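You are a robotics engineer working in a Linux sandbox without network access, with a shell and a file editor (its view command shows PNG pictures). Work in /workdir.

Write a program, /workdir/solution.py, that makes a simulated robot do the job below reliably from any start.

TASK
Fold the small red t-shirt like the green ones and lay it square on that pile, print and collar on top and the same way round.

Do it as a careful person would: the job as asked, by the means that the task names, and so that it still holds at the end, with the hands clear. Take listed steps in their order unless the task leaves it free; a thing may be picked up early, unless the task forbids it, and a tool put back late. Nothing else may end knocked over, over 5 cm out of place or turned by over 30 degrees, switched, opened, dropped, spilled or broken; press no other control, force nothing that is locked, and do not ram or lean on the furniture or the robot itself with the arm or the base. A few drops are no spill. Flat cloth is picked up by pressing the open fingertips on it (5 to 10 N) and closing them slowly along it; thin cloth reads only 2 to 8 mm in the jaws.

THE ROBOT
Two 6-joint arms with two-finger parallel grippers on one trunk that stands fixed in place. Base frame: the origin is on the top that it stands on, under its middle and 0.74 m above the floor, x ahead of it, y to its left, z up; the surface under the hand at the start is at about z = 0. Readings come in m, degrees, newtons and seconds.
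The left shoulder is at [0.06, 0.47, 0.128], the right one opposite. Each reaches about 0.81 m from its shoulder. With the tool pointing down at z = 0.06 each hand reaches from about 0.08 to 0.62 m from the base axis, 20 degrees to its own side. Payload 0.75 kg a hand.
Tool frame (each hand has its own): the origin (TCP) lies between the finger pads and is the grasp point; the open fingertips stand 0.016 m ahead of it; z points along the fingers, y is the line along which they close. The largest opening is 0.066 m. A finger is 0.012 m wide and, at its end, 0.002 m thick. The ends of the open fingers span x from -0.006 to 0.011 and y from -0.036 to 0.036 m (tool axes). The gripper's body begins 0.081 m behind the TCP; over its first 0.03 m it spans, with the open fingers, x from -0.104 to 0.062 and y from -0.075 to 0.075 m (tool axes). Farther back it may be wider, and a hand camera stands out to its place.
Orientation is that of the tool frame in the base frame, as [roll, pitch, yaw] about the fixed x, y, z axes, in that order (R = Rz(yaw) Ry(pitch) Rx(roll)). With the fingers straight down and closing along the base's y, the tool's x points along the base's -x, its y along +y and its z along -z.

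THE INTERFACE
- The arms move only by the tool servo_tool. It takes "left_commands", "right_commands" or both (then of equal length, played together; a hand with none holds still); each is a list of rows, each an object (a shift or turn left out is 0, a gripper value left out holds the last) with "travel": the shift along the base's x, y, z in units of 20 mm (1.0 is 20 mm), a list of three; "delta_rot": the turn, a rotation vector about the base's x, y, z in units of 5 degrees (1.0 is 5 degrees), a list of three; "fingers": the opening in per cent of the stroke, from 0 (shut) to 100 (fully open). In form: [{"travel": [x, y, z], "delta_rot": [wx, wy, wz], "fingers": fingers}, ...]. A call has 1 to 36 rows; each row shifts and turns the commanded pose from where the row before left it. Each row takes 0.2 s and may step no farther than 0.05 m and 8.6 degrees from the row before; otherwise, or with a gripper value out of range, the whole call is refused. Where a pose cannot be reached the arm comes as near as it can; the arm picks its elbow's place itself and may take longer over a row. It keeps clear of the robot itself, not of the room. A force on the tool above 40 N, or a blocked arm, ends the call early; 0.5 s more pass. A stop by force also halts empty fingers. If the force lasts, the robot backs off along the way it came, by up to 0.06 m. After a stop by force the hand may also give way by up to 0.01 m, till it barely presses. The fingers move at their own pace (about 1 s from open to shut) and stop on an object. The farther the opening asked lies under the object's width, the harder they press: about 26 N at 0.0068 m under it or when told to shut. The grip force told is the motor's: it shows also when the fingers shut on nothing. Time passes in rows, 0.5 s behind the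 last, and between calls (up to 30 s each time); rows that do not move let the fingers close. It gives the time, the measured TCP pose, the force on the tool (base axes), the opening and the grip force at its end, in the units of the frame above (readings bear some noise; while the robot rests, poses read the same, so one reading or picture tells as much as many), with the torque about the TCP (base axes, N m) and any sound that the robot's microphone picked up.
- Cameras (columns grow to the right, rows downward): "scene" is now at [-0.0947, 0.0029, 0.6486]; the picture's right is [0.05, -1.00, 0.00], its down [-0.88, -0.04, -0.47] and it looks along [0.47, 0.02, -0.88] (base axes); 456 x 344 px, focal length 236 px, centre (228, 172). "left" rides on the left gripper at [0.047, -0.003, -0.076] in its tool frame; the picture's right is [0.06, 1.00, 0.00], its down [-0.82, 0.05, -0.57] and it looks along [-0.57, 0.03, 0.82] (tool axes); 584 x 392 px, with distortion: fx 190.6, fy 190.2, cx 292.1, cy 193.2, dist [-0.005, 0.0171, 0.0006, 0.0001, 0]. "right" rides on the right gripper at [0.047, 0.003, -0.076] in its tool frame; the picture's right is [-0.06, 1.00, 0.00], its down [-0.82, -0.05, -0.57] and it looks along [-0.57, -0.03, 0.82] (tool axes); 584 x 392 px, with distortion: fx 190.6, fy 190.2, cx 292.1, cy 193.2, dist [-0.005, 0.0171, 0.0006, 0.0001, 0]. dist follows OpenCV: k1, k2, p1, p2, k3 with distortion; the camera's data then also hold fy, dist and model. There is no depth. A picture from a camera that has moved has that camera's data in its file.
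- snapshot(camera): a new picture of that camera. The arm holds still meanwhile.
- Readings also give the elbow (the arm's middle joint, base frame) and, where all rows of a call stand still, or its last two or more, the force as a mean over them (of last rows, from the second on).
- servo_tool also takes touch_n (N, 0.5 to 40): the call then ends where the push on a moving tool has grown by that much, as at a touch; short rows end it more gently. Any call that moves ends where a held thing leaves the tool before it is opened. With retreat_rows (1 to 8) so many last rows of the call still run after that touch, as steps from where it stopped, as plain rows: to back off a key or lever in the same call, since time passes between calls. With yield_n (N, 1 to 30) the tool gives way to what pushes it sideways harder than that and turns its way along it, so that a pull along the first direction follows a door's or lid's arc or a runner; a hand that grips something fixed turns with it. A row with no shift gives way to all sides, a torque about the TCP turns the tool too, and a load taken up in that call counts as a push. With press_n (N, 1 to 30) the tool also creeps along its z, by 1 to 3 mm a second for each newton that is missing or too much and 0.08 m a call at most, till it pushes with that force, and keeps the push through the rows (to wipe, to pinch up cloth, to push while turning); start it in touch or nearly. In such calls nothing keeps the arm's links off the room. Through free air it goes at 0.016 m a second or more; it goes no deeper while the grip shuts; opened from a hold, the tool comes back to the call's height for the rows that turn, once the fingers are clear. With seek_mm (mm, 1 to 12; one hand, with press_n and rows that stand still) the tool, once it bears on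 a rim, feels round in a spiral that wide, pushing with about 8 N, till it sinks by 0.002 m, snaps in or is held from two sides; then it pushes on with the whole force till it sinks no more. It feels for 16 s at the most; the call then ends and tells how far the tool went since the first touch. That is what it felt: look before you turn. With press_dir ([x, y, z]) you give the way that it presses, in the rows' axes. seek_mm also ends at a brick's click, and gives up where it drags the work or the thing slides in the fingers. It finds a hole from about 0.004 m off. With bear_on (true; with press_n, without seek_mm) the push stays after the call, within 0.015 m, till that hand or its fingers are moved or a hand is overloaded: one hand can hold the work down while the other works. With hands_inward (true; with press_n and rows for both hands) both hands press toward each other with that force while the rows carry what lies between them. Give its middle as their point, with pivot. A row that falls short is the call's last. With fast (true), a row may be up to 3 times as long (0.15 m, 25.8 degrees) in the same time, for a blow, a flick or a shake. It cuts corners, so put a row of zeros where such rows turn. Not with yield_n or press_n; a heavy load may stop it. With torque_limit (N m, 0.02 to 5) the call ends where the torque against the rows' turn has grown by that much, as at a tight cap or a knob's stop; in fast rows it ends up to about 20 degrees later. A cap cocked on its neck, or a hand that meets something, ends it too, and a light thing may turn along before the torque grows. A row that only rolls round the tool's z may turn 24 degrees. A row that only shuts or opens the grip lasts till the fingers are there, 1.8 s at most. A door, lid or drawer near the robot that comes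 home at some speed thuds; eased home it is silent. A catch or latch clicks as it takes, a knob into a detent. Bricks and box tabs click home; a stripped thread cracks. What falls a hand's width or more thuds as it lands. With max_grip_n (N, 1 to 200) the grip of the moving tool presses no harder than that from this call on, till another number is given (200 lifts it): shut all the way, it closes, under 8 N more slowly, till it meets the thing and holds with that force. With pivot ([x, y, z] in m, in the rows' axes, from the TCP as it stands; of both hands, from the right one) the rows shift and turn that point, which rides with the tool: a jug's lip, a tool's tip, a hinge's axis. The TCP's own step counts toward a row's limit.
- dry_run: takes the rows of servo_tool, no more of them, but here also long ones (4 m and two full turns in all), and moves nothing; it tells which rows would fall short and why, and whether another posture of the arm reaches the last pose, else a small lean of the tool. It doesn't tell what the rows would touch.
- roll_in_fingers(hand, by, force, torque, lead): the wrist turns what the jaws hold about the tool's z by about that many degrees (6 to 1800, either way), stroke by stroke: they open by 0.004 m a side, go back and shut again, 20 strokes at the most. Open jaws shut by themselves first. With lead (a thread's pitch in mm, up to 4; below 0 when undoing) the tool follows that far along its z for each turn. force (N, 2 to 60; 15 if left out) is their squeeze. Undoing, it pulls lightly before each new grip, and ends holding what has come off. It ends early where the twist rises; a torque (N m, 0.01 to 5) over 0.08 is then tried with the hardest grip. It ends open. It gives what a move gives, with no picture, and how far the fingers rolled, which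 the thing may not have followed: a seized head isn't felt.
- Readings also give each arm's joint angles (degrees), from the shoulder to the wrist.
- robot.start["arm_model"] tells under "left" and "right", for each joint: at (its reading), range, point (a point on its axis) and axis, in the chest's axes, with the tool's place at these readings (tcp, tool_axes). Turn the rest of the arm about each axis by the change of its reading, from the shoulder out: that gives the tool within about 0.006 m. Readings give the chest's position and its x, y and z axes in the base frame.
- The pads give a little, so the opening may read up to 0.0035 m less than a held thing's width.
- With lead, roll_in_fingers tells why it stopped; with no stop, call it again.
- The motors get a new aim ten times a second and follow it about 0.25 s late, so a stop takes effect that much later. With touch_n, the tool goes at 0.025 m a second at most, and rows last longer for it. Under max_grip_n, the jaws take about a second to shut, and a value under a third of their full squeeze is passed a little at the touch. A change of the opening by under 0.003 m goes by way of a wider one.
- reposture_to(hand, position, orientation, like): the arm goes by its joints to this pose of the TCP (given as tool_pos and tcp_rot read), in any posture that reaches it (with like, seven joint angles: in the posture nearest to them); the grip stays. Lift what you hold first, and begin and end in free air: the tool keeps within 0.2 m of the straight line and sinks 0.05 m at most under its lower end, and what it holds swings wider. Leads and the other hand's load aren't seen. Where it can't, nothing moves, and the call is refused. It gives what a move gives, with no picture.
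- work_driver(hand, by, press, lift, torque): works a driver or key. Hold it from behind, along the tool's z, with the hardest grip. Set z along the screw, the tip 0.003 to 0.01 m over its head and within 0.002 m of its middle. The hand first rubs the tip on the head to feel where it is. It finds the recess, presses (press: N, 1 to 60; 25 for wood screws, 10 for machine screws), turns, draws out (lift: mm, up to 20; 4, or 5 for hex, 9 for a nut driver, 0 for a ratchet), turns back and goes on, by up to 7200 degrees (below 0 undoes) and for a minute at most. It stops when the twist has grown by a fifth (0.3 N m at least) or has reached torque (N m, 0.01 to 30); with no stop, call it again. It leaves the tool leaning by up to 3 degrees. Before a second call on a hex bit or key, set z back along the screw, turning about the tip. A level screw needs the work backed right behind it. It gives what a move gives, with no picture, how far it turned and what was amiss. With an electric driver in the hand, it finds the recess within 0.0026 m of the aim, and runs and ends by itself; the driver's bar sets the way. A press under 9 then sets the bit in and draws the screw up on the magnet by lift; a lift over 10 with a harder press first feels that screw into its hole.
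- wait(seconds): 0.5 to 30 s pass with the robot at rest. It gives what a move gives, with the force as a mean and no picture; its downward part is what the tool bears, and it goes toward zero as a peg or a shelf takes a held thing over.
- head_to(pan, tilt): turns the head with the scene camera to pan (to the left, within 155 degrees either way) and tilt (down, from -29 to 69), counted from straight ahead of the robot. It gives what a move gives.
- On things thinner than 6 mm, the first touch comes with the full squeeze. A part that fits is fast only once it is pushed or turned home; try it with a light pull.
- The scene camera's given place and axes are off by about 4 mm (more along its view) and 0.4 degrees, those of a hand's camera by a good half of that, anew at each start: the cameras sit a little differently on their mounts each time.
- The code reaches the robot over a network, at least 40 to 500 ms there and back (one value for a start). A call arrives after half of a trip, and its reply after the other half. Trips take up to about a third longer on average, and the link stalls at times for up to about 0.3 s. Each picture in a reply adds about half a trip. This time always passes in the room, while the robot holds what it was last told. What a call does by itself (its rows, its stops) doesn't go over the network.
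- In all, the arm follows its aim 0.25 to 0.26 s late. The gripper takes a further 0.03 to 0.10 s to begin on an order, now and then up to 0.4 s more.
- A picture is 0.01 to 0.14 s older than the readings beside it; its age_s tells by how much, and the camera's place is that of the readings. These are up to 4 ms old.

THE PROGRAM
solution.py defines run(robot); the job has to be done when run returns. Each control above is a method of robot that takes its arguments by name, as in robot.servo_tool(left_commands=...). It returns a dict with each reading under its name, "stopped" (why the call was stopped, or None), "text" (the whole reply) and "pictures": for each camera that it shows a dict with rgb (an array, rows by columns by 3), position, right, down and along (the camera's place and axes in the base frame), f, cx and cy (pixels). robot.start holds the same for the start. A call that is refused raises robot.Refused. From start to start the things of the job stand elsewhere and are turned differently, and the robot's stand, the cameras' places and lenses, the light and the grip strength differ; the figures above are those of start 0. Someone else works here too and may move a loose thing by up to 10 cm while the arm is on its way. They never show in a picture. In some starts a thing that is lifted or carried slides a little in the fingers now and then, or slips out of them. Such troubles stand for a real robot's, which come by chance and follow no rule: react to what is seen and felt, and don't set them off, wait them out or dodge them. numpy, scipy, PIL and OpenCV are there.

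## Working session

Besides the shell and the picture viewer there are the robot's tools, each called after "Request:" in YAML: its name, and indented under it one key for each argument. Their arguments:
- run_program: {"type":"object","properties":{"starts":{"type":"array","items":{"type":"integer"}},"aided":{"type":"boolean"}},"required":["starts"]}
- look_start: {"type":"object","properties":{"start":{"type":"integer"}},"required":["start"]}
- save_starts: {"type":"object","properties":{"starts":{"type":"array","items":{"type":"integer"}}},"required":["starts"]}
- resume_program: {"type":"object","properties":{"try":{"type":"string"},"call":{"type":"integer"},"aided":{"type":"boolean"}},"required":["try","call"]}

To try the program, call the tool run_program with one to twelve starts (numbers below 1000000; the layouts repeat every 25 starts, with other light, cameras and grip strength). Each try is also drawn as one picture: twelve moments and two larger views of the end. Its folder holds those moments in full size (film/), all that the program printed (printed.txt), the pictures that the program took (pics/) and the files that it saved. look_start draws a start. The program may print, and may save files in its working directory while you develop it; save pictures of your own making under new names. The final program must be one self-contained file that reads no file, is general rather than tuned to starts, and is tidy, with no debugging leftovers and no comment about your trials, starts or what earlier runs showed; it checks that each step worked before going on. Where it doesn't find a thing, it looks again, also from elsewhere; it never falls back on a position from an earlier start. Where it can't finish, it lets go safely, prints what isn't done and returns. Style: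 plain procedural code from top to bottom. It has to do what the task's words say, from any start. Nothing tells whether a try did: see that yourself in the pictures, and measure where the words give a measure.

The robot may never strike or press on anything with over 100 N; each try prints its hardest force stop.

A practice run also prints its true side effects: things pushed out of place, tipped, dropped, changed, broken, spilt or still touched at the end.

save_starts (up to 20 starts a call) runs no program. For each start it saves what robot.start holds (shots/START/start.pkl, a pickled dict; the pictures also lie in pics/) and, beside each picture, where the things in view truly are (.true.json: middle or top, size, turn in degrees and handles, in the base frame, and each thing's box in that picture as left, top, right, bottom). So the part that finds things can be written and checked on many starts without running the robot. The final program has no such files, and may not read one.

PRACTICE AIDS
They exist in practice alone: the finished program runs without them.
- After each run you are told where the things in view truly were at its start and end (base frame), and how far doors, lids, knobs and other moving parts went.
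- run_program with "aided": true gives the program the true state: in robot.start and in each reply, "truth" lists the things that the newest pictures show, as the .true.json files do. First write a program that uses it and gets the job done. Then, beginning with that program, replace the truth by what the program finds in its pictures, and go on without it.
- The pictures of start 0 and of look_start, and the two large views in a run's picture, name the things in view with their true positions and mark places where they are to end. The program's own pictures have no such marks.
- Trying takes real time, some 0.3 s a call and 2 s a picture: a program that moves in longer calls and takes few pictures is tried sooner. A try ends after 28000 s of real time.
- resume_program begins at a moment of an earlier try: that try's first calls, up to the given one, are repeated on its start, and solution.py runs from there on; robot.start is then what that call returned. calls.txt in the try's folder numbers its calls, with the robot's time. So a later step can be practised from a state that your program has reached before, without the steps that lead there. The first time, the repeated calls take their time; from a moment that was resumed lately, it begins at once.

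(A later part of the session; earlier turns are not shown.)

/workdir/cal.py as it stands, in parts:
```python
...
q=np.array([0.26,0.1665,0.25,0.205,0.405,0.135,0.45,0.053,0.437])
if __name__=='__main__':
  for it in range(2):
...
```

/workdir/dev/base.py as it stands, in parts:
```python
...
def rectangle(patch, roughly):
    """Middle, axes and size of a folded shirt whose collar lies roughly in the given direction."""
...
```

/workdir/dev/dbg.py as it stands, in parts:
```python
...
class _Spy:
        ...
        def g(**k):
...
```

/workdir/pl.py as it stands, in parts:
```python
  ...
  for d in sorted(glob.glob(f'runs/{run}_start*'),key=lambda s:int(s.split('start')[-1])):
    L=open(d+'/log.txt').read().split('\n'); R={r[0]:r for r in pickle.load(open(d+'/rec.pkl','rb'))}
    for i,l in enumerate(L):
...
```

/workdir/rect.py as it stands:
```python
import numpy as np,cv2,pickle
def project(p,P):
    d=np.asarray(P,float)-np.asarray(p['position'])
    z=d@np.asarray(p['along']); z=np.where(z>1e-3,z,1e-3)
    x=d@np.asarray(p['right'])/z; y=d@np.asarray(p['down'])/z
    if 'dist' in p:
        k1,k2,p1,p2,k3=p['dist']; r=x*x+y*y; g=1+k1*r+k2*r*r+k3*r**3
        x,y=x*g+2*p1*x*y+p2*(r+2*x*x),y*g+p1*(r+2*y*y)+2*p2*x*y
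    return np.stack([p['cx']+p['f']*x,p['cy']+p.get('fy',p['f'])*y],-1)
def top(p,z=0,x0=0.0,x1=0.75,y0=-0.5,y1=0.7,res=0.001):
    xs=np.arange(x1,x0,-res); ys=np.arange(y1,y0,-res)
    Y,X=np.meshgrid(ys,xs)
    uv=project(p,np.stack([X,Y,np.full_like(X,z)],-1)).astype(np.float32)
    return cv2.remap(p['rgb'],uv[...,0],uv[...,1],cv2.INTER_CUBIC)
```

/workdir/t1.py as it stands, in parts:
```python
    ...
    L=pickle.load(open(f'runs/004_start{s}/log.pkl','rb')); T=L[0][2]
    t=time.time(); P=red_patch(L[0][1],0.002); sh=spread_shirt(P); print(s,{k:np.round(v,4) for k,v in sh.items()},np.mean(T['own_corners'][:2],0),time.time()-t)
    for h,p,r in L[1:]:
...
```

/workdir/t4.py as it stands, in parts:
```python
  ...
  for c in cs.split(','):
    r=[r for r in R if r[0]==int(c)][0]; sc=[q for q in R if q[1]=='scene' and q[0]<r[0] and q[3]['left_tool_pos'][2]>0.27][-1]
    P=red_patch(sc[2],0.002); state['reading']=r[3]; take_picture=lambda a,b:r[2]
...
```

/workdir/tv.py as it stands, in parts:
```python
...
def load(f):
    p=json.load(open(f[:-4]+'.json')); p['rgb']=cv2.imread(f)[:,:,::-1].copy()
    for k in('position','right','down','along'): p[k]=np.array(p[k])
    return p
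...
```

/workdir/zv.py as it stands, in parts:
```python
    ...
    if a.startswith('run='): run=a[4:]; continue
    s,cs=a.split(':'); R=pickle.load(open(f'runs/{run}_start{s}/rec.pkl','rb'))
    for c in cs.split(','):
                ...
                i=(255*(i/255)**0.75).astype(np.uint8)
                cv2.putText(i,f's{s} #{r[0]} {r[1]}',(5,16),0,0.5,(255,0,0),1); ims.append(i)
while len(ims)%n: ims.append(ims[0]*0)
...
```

View /workdir/pics/m.png

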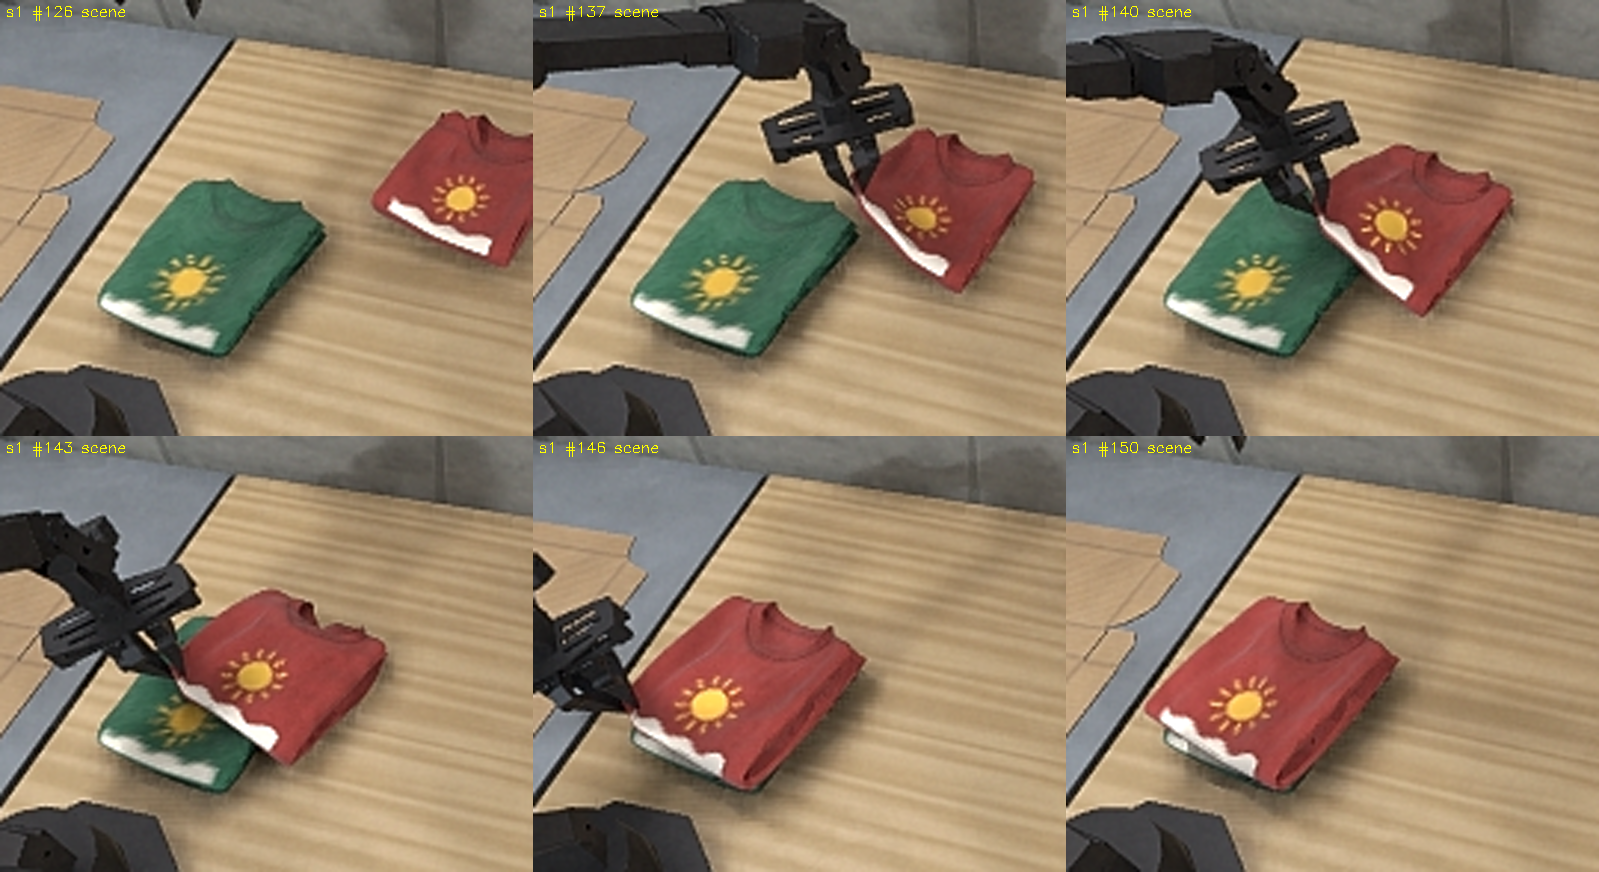

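```bash
cd /workdir && for s in 0 1 2 6 7 8 3 4 5 9 10 11; do echo "s$s"; grep -B1 -E "^(SLID|sideways|FLAT)" runs/012_start$s/log.txt | grep -v -E "^(--|SLID)|snapshot" | sed -E 's/servo_tool t=[0-9.]* real=[0-9]* //; s/stops so.*//; s/tip \[[^]]*\] //g; s/ w [0-9.]*//g; s/.height.: 0.002, //' | cut -c1-150; done; python3 rv.py 5 012 box=0.0,0.65,-0.35,0.35,0.004 8:p1,28,p2,p3,p4 0:p2,p3,p4 3:p3,p4 7:p2,p3,p4 11:p3,p4 5:p2,p3,p4 4:p3,p4
```

```text
s0
sideways 1 [-0.061  0.104  1.312] 0.06
#12 | l n=18 lag [ 5 -1  7] F [4.5, -2.7, 9.4] | r n=18 lag [ 1 -4 10] F [-3.9, -4.2, 12.3]
sideways 1 [-0.     0.01   0.047] 0.068
FLAT [0.325 0.05 ] ang 93.0 {'length': 0.446, 'half_width': 0.165, 'span': 0.511, 'cuff': 0.334, 'asymmetry': 0.001}
#60 | l n=18 lag [ 7  8 14] F [-3.0, 4.8, 12.6] | r n=18 lag [ 3 -2 12] F [-0.7, -6.6, 11.2]
#87 | l n=16 lag [  2 -11  11] F [4.3, -4.9, 8.9] 
s1
sideways -1 [-0.05  -0.055 -1.53 ] 0.03
#10 | l n=18 lag [-1  1 11] F [-6.6, 5.3, 11.3] | r n=18 lag [ 7  1 13] F [5.3, -0.9, 17.6]
sideways -1 [ 0.003  0.026 -0.038] 0.077
FLAT [ 0.322 -0.086] ang -93.5 {'length': 0.443, 'half_width': 0.162, 'span': 0.507, 'cuff': 0.329, 'asymmetry': 0.002}
#71 | l n=18 lag [ 4  3 13] F [-1.6, 2.8, 8.0] | r n=18 lag [ 2 -4 15] F [-0.4, -7.7, 15.3]
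#123 | l n=9 lag [ -6 -17  12] F [4.1, -6.8, 9.7] 
s2
sideways -1 [-0.048 -0.048 -1.696] 0.029
#10 | l n=19 lag [-2  0 11] F [-5.8, 3.6, 12.0] | r n=19 lag [ 5 -1  9] F [3.2, -4.9, 11.5]
sideways -1 [-0.003  0.009 -0.056] 0.08
FLAT [ 0.328 -0.069] ang -92.5 {'length': 0.444, 'half_width': 0.163, 'span': 0.509, 'cuff': 0.331, 'asymmetry': 0.002}
#62 | l n=19 lag [ 6  1 14] F [-0.6, 5.9, 15.5] | r n=19 lag [ 15 -10  23] F [-5.6, -6.5, 15.7]
s6
sideways 1 [-0.085  0.093  1.469] 0.053
#12 | l n=19 lag [ 9 -2 10] F [5.1, -2.2, 13.9] | r n=19 lag [ 0 -6 12] F [-5.5, -5.6, 11.2]
sideways 1 [-0.014  0.     0.038] 0.057
FLAT [0.339 0.06 ] ang 93.5 {'length': 0.438, 'half_width': 0.162, 'span': 0.503, 'cuff': 0.331, 'asymmetry': 0.001}
s7
sideways 1 [-0.11  -0.065  1.565] 0.031
#9 | l n=20 lag [7 4 7] F [1.8, 5.1, 14.2] | r n=20 lag [-5  2 15] F [-6.4, -6.2, 10.1]
sideways 1 [-0.001 -0.017  0.029] 0.037
FLAT [0.326 0.087] ang 94.0 {'length': 0.445, 'half_width': 0.163, 'span': 0.51, 'cuff': 0.335, 'asymmetry': 0.002}
#58 | l n=19 lag [11  6 14] F [-3.0, 4.6, 10.2] | r n=19 lag [ 4 -3 17] F [0.4, -6.0, 10.7]
#81 | l n=20 lag [ 6 -8  8] F [4.1, -3.2, 12.8]
s8
sideways -1 [-0.08  -0.074 -1.941] 0.058
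#11 | l n=23 lag [-2  3 10] F [-5.8, 4.2, 11.8] | r n=23 lag [ 3 -2  5] F [2.2, 1.0, 5.1]
sideways -1 [ 0.018 -0.016 -0.082] 0.077
FLAT [ 0.307 -0.044] ang -91.0 {'length': 0.438, 'half_width': 0.162, 'span': 0.502, 'cuff': 0.329, 'asymmetry': 0.003}
#60 | l n=16 lag [9 2 9] F [-0.4, 5.7, 8.6] | r n=16 lag [13 -5 22] F [-0.4, -1.7, 10.2]
#84 | l n=19 lag [ 6 -4  5] F [3.4, -3.9, 6.0] 
s3
sideways 1 [-0.085 -0.04   1.731] 0.035
#9 | l n=20 lag [2 3 3] F [-0.1, 3.6, 6.6] | r n=20 lag [-7 -2  9] F [-5.8, -4.7, 5.7]
sideways 1 [ 0.008 -0.039  0.012] 0.034
#21 | l n=3 lag [-1  4  5] F [-1.7, 4.0, 4.4] | r n=3 lag [-8 11 10] F [3.4, 7.4, 9.4]
sideways 1 [ 0.003 -0.004  0.012] 0.034
FLAT [0.322 0.074] ang 95.0 {'length': 0.444, 'half_width': 0.164, 'span': 0.51, 'cuff': 0.334, 'asymmetry': 0.001}
#72 | l n=19 lag [ 1  0 10] F [-4.1, 4.7, 7.1] | r n=19 lag [ 4 -4 12] F [-1.2, -5.8, 5.3]
#98 | l n=20 lag [ 0 -8  7] F [3.4, -3.4, 5.4]
s4
sideways 1 [-0.093 -0.057  1.53 ] 0.029
#7 | l n=19 lag [1 5 3] F [1.2, 3.6, 6.4] | r n=19 lag [-5 -1  3] F [-5.9, -4.4, 7.1]
sideways 1 [-0.005 -0.034  0.108] 0.03
#17 | l n=4 lag [-1  6  4] F [-0.7, 4.6, 5.8] | r n=4 lag [-9 10  3] F [2.0, 5.3, 7.2]
sideways 1 [ 0.    -0.006  0.012] 0.031
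FLAT [0.325 0.076] ang 95.0 {'length': 0.443, 'half_width': 0.163, 'span': 0.51, 'cuff': 0.331, 'asymmetry': 0.002}
#65 | l n=17 lag [1 5 7] F [-0.3, 6.1, 6.4] | r n=17 lag [ 4 -3 20] F [-0.2, -0.1, 5.9]
s5
sideways 1 [-0.071  0.008  1.906] 0.062
#10 | l n=21 lag [3 4 4] F [1.0, 3.7, 5.1] | r n=21 lag [-4 -2  9] F [-5.9, -4.3, 5.7]
sideways 1 [ 0.005 -0.022 -0.032] 0.082
FLAT [0.32  0.082] ang 97.5 {'length': 0.435, 'half_width': 0.161, 'span': 0.5, 'cuff': 0.327, 'asymmetry': 0.002}
#61 | l n=19 lag [ 0  1 10] F [-6.0, 6.0, 6.0] | r n=19 lag [ 6 -5 11] F [0.2, -5.8, 6.2]
s9
sideways -1 [-0.009 -0.012 -1.635] 0.031
#10 | l n=16 lag [-6  1  7] F [-5.9, 4.7, 5.0] | r n=16 lag [ 2 -3  7] F [1.0, -4.1, 4.6]
sideways -1 [ 0.012  0.013 -0.047] 0.076
FLAT [ 0.313 -0.073] ang -93.0 {'length': 0.439, 'half_width': 0.161, 'span': 0.505, 'cuff': 0.328, 'asymmetry': 0.003}
#62 | l n=19 lag [ 1  7 10] F [-1.2, 5.7, 6.2] | r n=19 lag [ 3 -3 16] F [-0.8, -0.9, 5.7]
s10
sideways -1 [-0.012 -0.048 -1.871] 0.03
#11 | l n=20 lag [-4  1  8] F [-5.7, 4.8, 6.2] | r n=20 lag [ 2 -3  7] F [0.9, -3.7, 6.6]
sideways -1 [-0.003  0.026 -0.082] 0.078
FLAT [ 0.328 -0.086] ang -91.0 {'length': 0.442, 'half_width': 0.163, 'span': 0.51, 'cuff': 0.331, 'asymmetry': 0.002}
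#77 | l n=19 lag [5 8 8] F [-0.5, 6.2, 5.1] | r n=19 lag [ 6 -4 20] F [-5.9, -6.1, 9.3]
s11
sideways -1 [-0.11  -0.05  -1.504] 0.06
#12 | l n=20 lag [-3  3  9] F [-5.8, 4.3, 5.7] | r n=20 lag [ 4 -1  6] F [4.4, 2.0, 6.5]
sideways -1 [ 0.001 -0.009 -0.056] 0.081
FLAT [ 0.324 -0.051] ang -92.5 {'length': 0.448, 'half_width': 0.164, 'span': 0.513, 'cuff': 0.334, 'asymmetry': 0.003}
#65 | l n=18 lag [ 1  4 12] F [-1.2, 6.6, 5.8] | r n=18 lag [ 3 -3 15] F [0.5, -0.1, 5.5]
#92 | l n=19 lag [ 3 -6  6] F [3.8, -4.6, 5.1] 
```

View /workdir/pics/m.png

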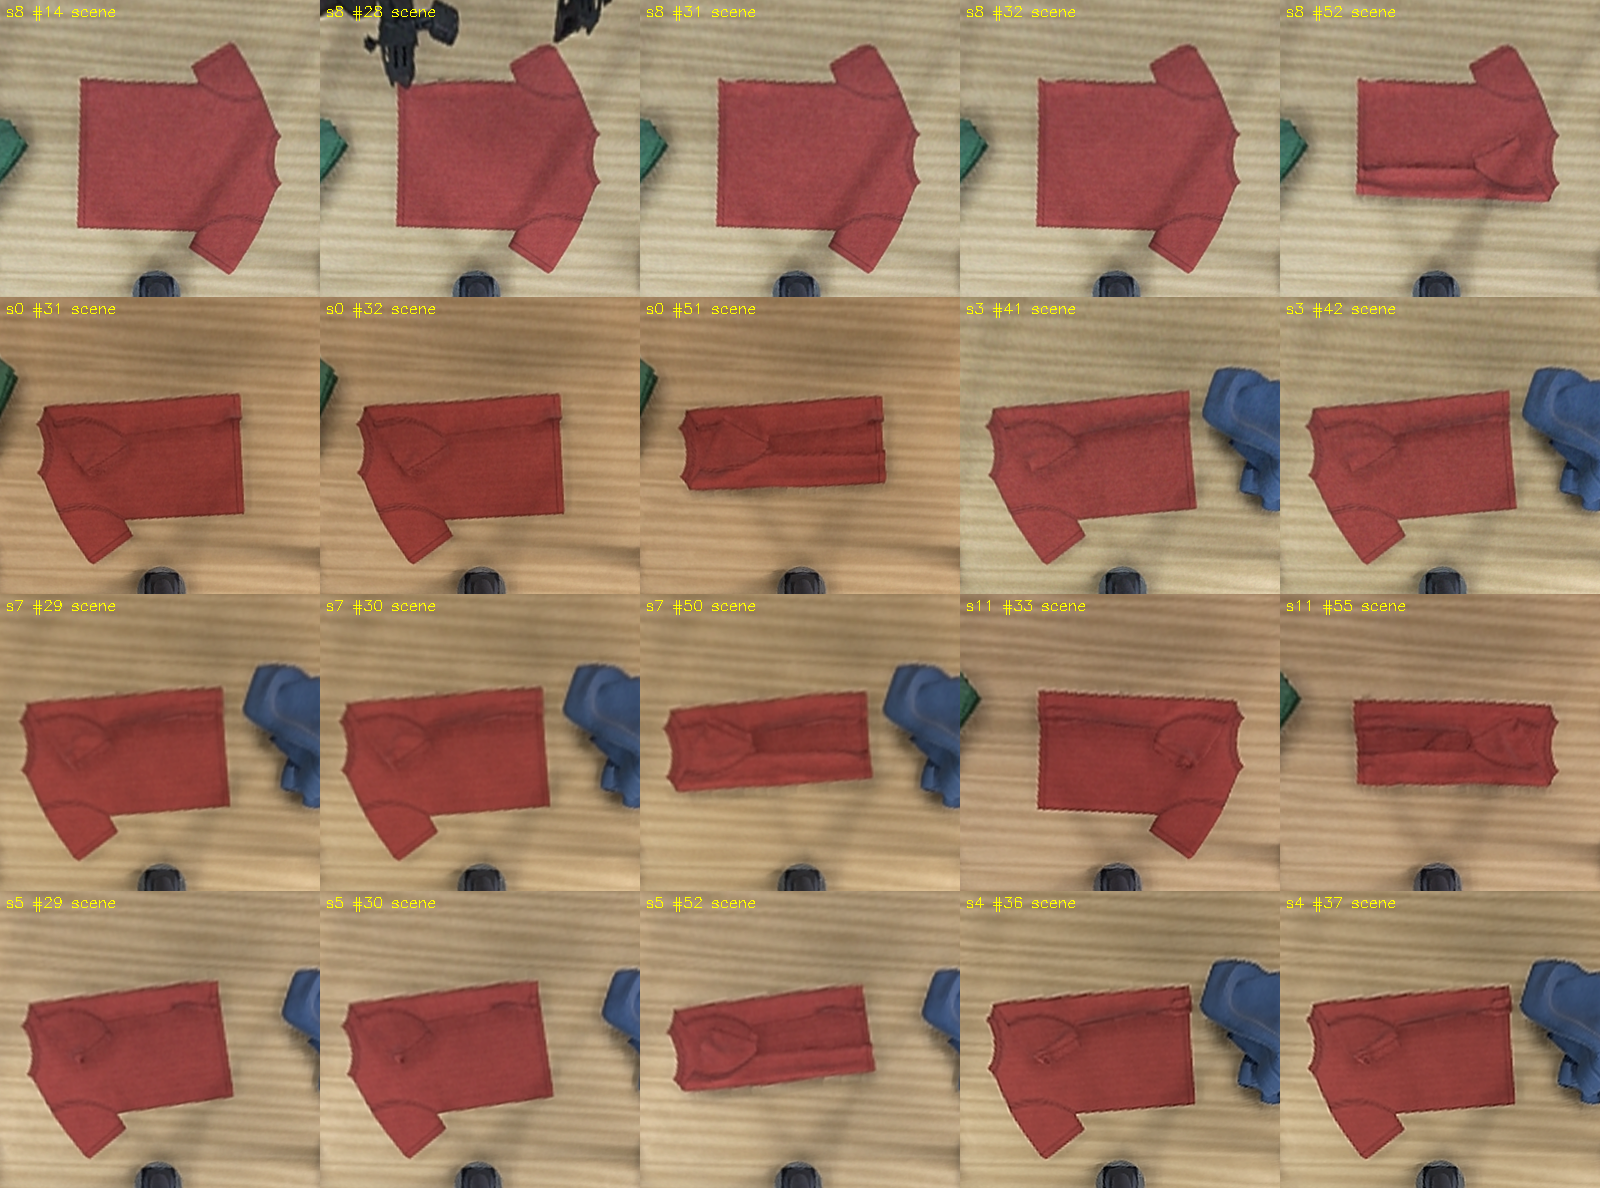

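```bash
cd /workdir && grep -H "left the tool" runs/*/log.txt | sed -E 's/servo_tool t=[0-9.]* real=[0-9]* //; s/F \[[^]]*\] //g; s/lag \[[^]]*\] //g; s/the held thing.*//; s/log.txt//; s/runs.//' | cut -c1-170; grep -h HELD runs/*/log.txt | wc -l; grep -H -B12 "HELD" runs/012*/log.txt | grep -E "PINCH|HELD" | sed 's/runs.012_//; s/.log.txt.//' | paste - - | cut -c1-90
```

```text
005_start10/:#40 | l n=7 tip [154 -95   4] w 8.9 | r n=7 tip [ 453 -122    2] w 8.6 stopped in row 4 (right hand): 
005_start3/:#25 | l n=7 tip [200  10   2] w 15.7 | r n=7 tip [489 -90   2] w 15.7 stopped in row 3 (left hand): 
005_start7/:#15 | l n=11 tip [240 -61  16] w 0.0 | r n=11 tip [ 532 -103   15] w 1.6 stopped in row 4 (left hand): 
006_start1/:#75 | l n=10 tip [156  90  14] w 6.1 | r n=10 tip [153 -13  17] w 11.0 stops so far: 1, the hardest at 40 N stopped in row 7 (right hand): 
006_start8/:#72 | l n=10 tip [167 106   6] w 5.7 | r n=10 tip [171   3  13] w 5.5 stopped in row 7 (right hand): 
007_start0/:#73 | l n=19 tip [153 116  40] w 0.0 | r n=19 tip [148 -27  50] w 2.0 stopped in row 4 (left hand): 
007_start1/:#83 | l n=10 tip [142 101   8] w 4.9 | r n=10 tip [147 -42  14] w 4.2 stopped in row 7 (left hand): 
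007_start8/:#22 | l n=14 tip [459 142   8] w 2.5 | r n=14 tip [ 525 -158   34] w 0.0 stopped in row 4 (right hand): 
012_start1/:#133 | l n=10 tip [443 268   9] w 15.6 stops so far: 1, the hardest at 40 N stopped in row 6 (left hand): 
012_start4/:#78 | l n=10 tip [173  97   9] w 9.6 | r n=10 tip [169 -29  11] w 12.6 stopped in row 6 (right hand): 
012_start8/:#27 | l n=14 tip [457 139   9] w 2.9 | r n=14 tip [ 536 -167   37] w 0.8 stopped in row 4 (right hand): 
70
start0PINCH [4.4, 4.1]	start0HELD True [2.0, 2.0]
start0PINCH [2.4, 1.7]	start0HELD True [2.4, 1.7]
start0PINCH [3.7, 2.4]	start0HELD True [3.7, 2.4]
start1PINCH [3.0, 4.0]	start1HELD True [1.7, 3.0]
start1PINCH [4.9, 2.7]	start1HELD True [2.3, 2.5]
start1PINCH [1.9, 2.1]	start1HELD True [1.7, 2.1]
start10PINCH [2.7, 2.3]	start10HELD True [2.7, 2.3]
start10PINCH [2.1, 2.3]	start10HELD True [1.7, 2.1]
start10PINCH [2.9, 3.2]	start10HELD True [2.9, 3.0]
start11PINCH [2.6, 2.8]	start11HELD True [2.4, 2.6]
start11PINCH [2.4, 2.2]	start11HELD True [2.4, 2.2]
start11PINCH [2.2, 3.6]	start11HELD True [2.2, 3.6]
start2PINCH [3.5, 4.3]	start2HELD True [2.0, 2.0]
start2PINCH [2.0, 2.0]	start2HELD True [2.0, 2.0]
start2PINCH [3.5, 3.5]	start2HELD True [3.5, 3.5]
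start3PINCH [2.4, 2.4]	start3HELD True [2.4, 2.1]
start3PINCH [2.4, 2.4]	start3HELD True [2.1, 2.1]
start3PINCH [3.2, 2.8]	start3HELD True [3.2, 2.8]
start4PINCH [1.9, 2.2]	start4HELD True [1.9, 2.2]
start4PINCH [4.1, 2.2]	start4HELD True [1.9, 2.2]
start5PINCH [2.7, 4.3]	start5HELD True [2.2, 3.0]
start5PINCH [2.7, 2.2]	start5HELD True [2.4, 1.9]
start7PINCH [3.2, 3.0]	start7HELD True [2.9, 2.5]
start7PINCH [2.4, 2.1]	start7HELD True [2.2, 2.1]
start7PINCH [3.3, 2.9]	start7HELD True [3.3, 2.9]
start8PINCH [2.0, 3.4]	start8HELD False [0.8, 2.9]
start8PINCH [4.1, 2.7]	start8HELD True [2.9, 2.7]
start8PINCH [2.0, 6.6]	start8HELD True [2.0, 3.5]
start9PINCH [2.2, 4.1]	start9HELD True [2.2, 3.0]
start9PINCH [4.8, 2.2]	start9HELD True [2.2, 2.2]
start9PINCH [2.6, 3.3]	start9HELD True [2.6, 3.3]
```

```bash
cd /workdir && cat > ev.py <<'E'
# ev.py RUN [all]: true shape of the pack (mm) through a run
import sys,glob,pickle,numpy as np
def shape(T,g=None):
    r=[t for t in T if 'red' in t['name']]
    if not r or r[0]['lies_open']>0.4: return None
    r=r[0]; C=np.array(r['corners'])[:,:2]; n=np.array(r['neck'][:2]); m=C.mean(0)
    a=(n-m)/np.linalg.norm(n-m); c=np.array([-a[1],a[0]])
    Q=[C[np.argmax((C-m)@(u*a+v*c))] for u,v in((-1,1),(-1,-1),(1,-1),(1,1))]  # NL NR FR FL
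    a=Q[2]+Q[3]-Q[0]-Q[1]; L=np.linalg.norm(a)/2; a/=2*L; c=np.array([-a[1],a[0]])
    H=np.array(r['own_corners'])[:2,:2]; near=(Q[0]+Q[1])/2
    s='ang %5.1f L %3.0f W %3.0f/%3.0f skew %3.0f neck %3.0f,%3.0f hem %3.0f,%3.0f top %2.0f z %2.0f'%(np.degrees(np.arctan2(a[1],a[0])),*(1e3*np.array([L,(Q[0]-Q[1])@c,(Q[3]-Q[2])@c,(Q[0]-Q[1])@a,(n-near)@a,(n-m)@c,(H.mean(0)-near)@a,(H.mean(0)-n)@c,r['top_z'],r['centre'][2]])))
    if g and r['centre'][2]>0.04:
        y=np.radians(g['yaw']+90); ga=np.array([np.cos(y),np.sin(y)]); gc=np.array([-ga[1],ga[0]]); o=np.array(g['centre'][:2])
        s+=' | dang %4.1f near %3.0f %3.0f left %3.0f %3.0f right %3.0f %3.0f neck %3.0f,%3.0f'%(np.degrees(np.arctan2(a@gc,a@ga)),*(1e3*np.array([(Q[0]-o)@ga+.1145,(Q[1]-o)@ga+.1145,(Q[0]-o)@gc-.0945,(Q[3]-o)@gc-.0945,(Q[1]-o)@gc+.0945,(Q[2]-o)@gc+.0945,(n-o)@ga-.1145,(n-o)@gc])))
    return s
if __name__=='__main__':
  for d in sorted(glob.glob(f'runs/{sys.argv[1]}_start*'),key=lambda s:int(s.split('start')[-1])):
    R=pickle.load(open(d+'/rec.pkl','rb')); g=g0=None; out=[]
    for r in R:
        if r[1]!='scene' or not r[4]: continue
        G=[t for t in r[4] if 'green' in t['name'] and t['centre'][2]>0.025]
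        if G: g=G[0]; g0=g0 or g
        s=shape(r[4],g)
        if s and r[3]['left_tool_pos'][2]>0.27 and not (out and out[-1][1][:50]==s[:50]): out.append((r[0],s))
    for n,s in (out if len(sys.argv)>2 else out[:1]+out[1:][-1:]): print('s%-2s #%-3d'%(d.split('start')[-1],n),s)
    if g and np.abs(np.subtract(g['centre'],g0['centre'])).max()>0.002: print('   GREEN MOVED',np.subtract(g['centre'],g0['centre']).round(3),g['yaw']-g0['yaw'])
E
python3 ev.py 012 all | grep -E "^s(0|1|3) "; python3 ev.py 007 | grep -v "|"; python3 - <<'E'
import pickle
R=pickle.load(open('/workdir/runs/012_start1/rec.pkl','rb'))
for r in R:
    if r[0] in (74,120,126): print([t for t in r[4] if 'red' in t['name']])
E
```

```text
s0  #82  ang   4.6 L 192 W 182/186 skew   4 neck 193, -7 hem 202, 14 top 39 z 12
s0  #90  ang -17.8 L 192 W 181/187 skew   5 neck 192, -7 hem 202, 16 top 39 z 12
s0  #115 ang -19.3 L 189 W 171/181 skew   4 neck 193,  1 hem 195,-11 top 79 z 55 | dang -1.3 near  20  12 left -23 -22 right  -5 -15 neck -20,-18
s1  #119 ang  -0.7 L 193 W 187/186 skew  12 neck 204,-12 hem 189, 24 top 39 z 13
s1  #126 ang -11.4 L 194 W 187/185 skew  11 neck 205,-12 hem 190, 24 top 39 z 12
s1  #150 ang -15.3 L 203 W 183/184 skew   2 neck 203,  0 hem 196, 11 top 74 z 53 | dang -6.3 near  22  -0 left  -1 -23 right   6 -16 neck -16,-19
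s3  #93  ang   1.8 L 210 W 173/147 skew  -2 neck 189, -9 hem 210, 13 top 37 z 13
s3  #101 ang  13.6 L 211 W 174/149 skew  -1 neck 189, -9 hem 209, 11 top 35 z 12
s3  #126 ang   9.9 L 181 W 167/182 skew  10 neck 186,  4 hem 193, -7 top 90 z 56 | dang -2.1 near  23   7 left -25 -23 right  -2 -18 neck -28,-16
   GREEN MOVED [0.    0.002 0.   ] 0.0
s3  #80  ang   7.5 L 207 W 175/161 skew  -2 neck 195,-14 hem 206, 12 top 35 z 13
   GREEN MOVED [-0.002  0.023  0.   ] -6.0
s5  #78  ang  -1.5 L 197 W 196/212 skew   0 neck 205,-11 hem 194,  0 top 38 z 13
s5  #90  ang   9.7 L 198 W 193/210 skew   1 neck 205,-11 hem 195,  0 top 38 z 12
s6  #106 ang  -5.0 L 201 W 190/195 skew  -2 neck 197, -4 hem 196,  3 top 34 z 12
s6  #118 ang  -4.2 L 203 W 189/194 skew  -2 neck 198, -5 hem 197,  4 top 34 z 12
s11 #76  ang  -5.1 L 199 W 173/177 skew   6 neck 206,  1 hem 200, -5 top 43 z 13
   GREEN MOVED [0.016 0.024 0.   ] -5.0
[{'name': 'small red t-shirt', 'centre': [0.359, 0.005, 0.007], 'corners': [[0.166, 0.088, 0.004], [0.168, -0.09, 0.01], [0.591, -0.07, 0.009], [0.58, 0.106, 0.013]], 'top_z': 0.026, 'own_corners': [[0.584, 0.065, 0.011], [0.573, -0.002, 0.012], [0.256, 0.027, 0.017], [0.246, -0.049, 0.018]], 'lies_open': 0.53, 'neck': [0.161, 0.0, 0.002]}]
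[{'name': 'small red t-shirt', 'centre': [0.493, 0.01, 0.013], 'corners': [[0.394, -0.082, 0.007], [0.591, -0.084, 0.004], [0.597, 0.102, 0.01], [0.408, 0.105, 0.025]], 'top_z': 0.039, 'own_corners': [[0.597, 0.059, 0.01], [0.583, -0.016, 0.009], [0.51, 0.048, 0.014], [0.479, 0.002, 0.009]], 'lies_open': 0.27, 'neck': [0.605, -0.003, 0.007]}]
[{'name': 'small red t-shirt', 'centre': [0.501, 0.171, 0.012], 'corners': [[0.387, 0.098, 0.006], [0.581, 0.06, 0.005], [0.622, 0.24, 0.01], [0.435, 0.279, 0.025]], 'top_z': 0.039, 'own_corners': [[0.614, 0.198, 0.01], [0.586, 0.127, 0.009], [0.526, 0.206, 0.011], [0.487, 0.166, 0.007]], 'lies_open': 0.27, 'neck': [0.61, 0.136, 0.006]}]
```

```bash
cd /workdir && cat > gv.py <<'E'
# gv.py cols RUN start:call ... : scene rectified in the true frame of the top green shirt, with its true box
import sys,pickle,cv2,numpy as np
from rect import *
n=int(sys.argv[1]); run=sys.argv[2]; ims=[]; W=1600//n; S=0.34
for a in sys.argv[3:]:
    if a.startswith('run='): run=a[4:]; continue
    s,cs=a.split(':'); R=[r for r in pickle.load(open(f'runs/{run}_start{s}/rec.pkl','rb')) if r[1]=='scene']
    g=[t for r in R for t in r[4] if 'green' in t['name'] and t['centre'][2]>0.025][0]
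    y=np.radians(g['yaw']+90); ga=np.array([np.cos(y),np.sin(y),0]); gc=np.array([-ga[1],ga[0],0])
    for c in cs.split(','):
        r=R[int(c)] if int(c)<=0 else [r for r in R if r[0]==int(c)][0]
        z=0.04 if c=='0' else 0.062
        t=np.linspace(S/2,-S/2,W); P=np.array([*g['centre'][:2],z])+t[:,None,None]*ga+t[None,:,None]*gc
        uv=project(r[2],P).astype(np.float32); i=np.clip(cv2.remap(r[2]['rgb'],uv,None,cv2.INTER_CUBIC)[:,:,::-1]*1.25,0,255).astype(np.uint8)
        k=W/S; cv2.rectangle(i,(int(W/2-.0945*k),int(W/2-.1145*k)),(int(W/2+.0945*k),int(W/2+.1145*k)),(255,255,0),1)
        cv2.putText(i,f's{s} #{r[0]}',(5,16),0,0.5,(0,255,255),1); ims.append(i)
while len(ims)%n: ims.append(ims[0]*0)
cv2.imwrite('/workdir/pics/m.png',np.vstack([np.hstack(ims[i:i+n]) for i in range(0,len(ims),n)]))
E
python3 gv.py 4 012 0:0,-1 1:0,-1 2:0 9:0 10:0 8:0
```

```text
(no output)
```

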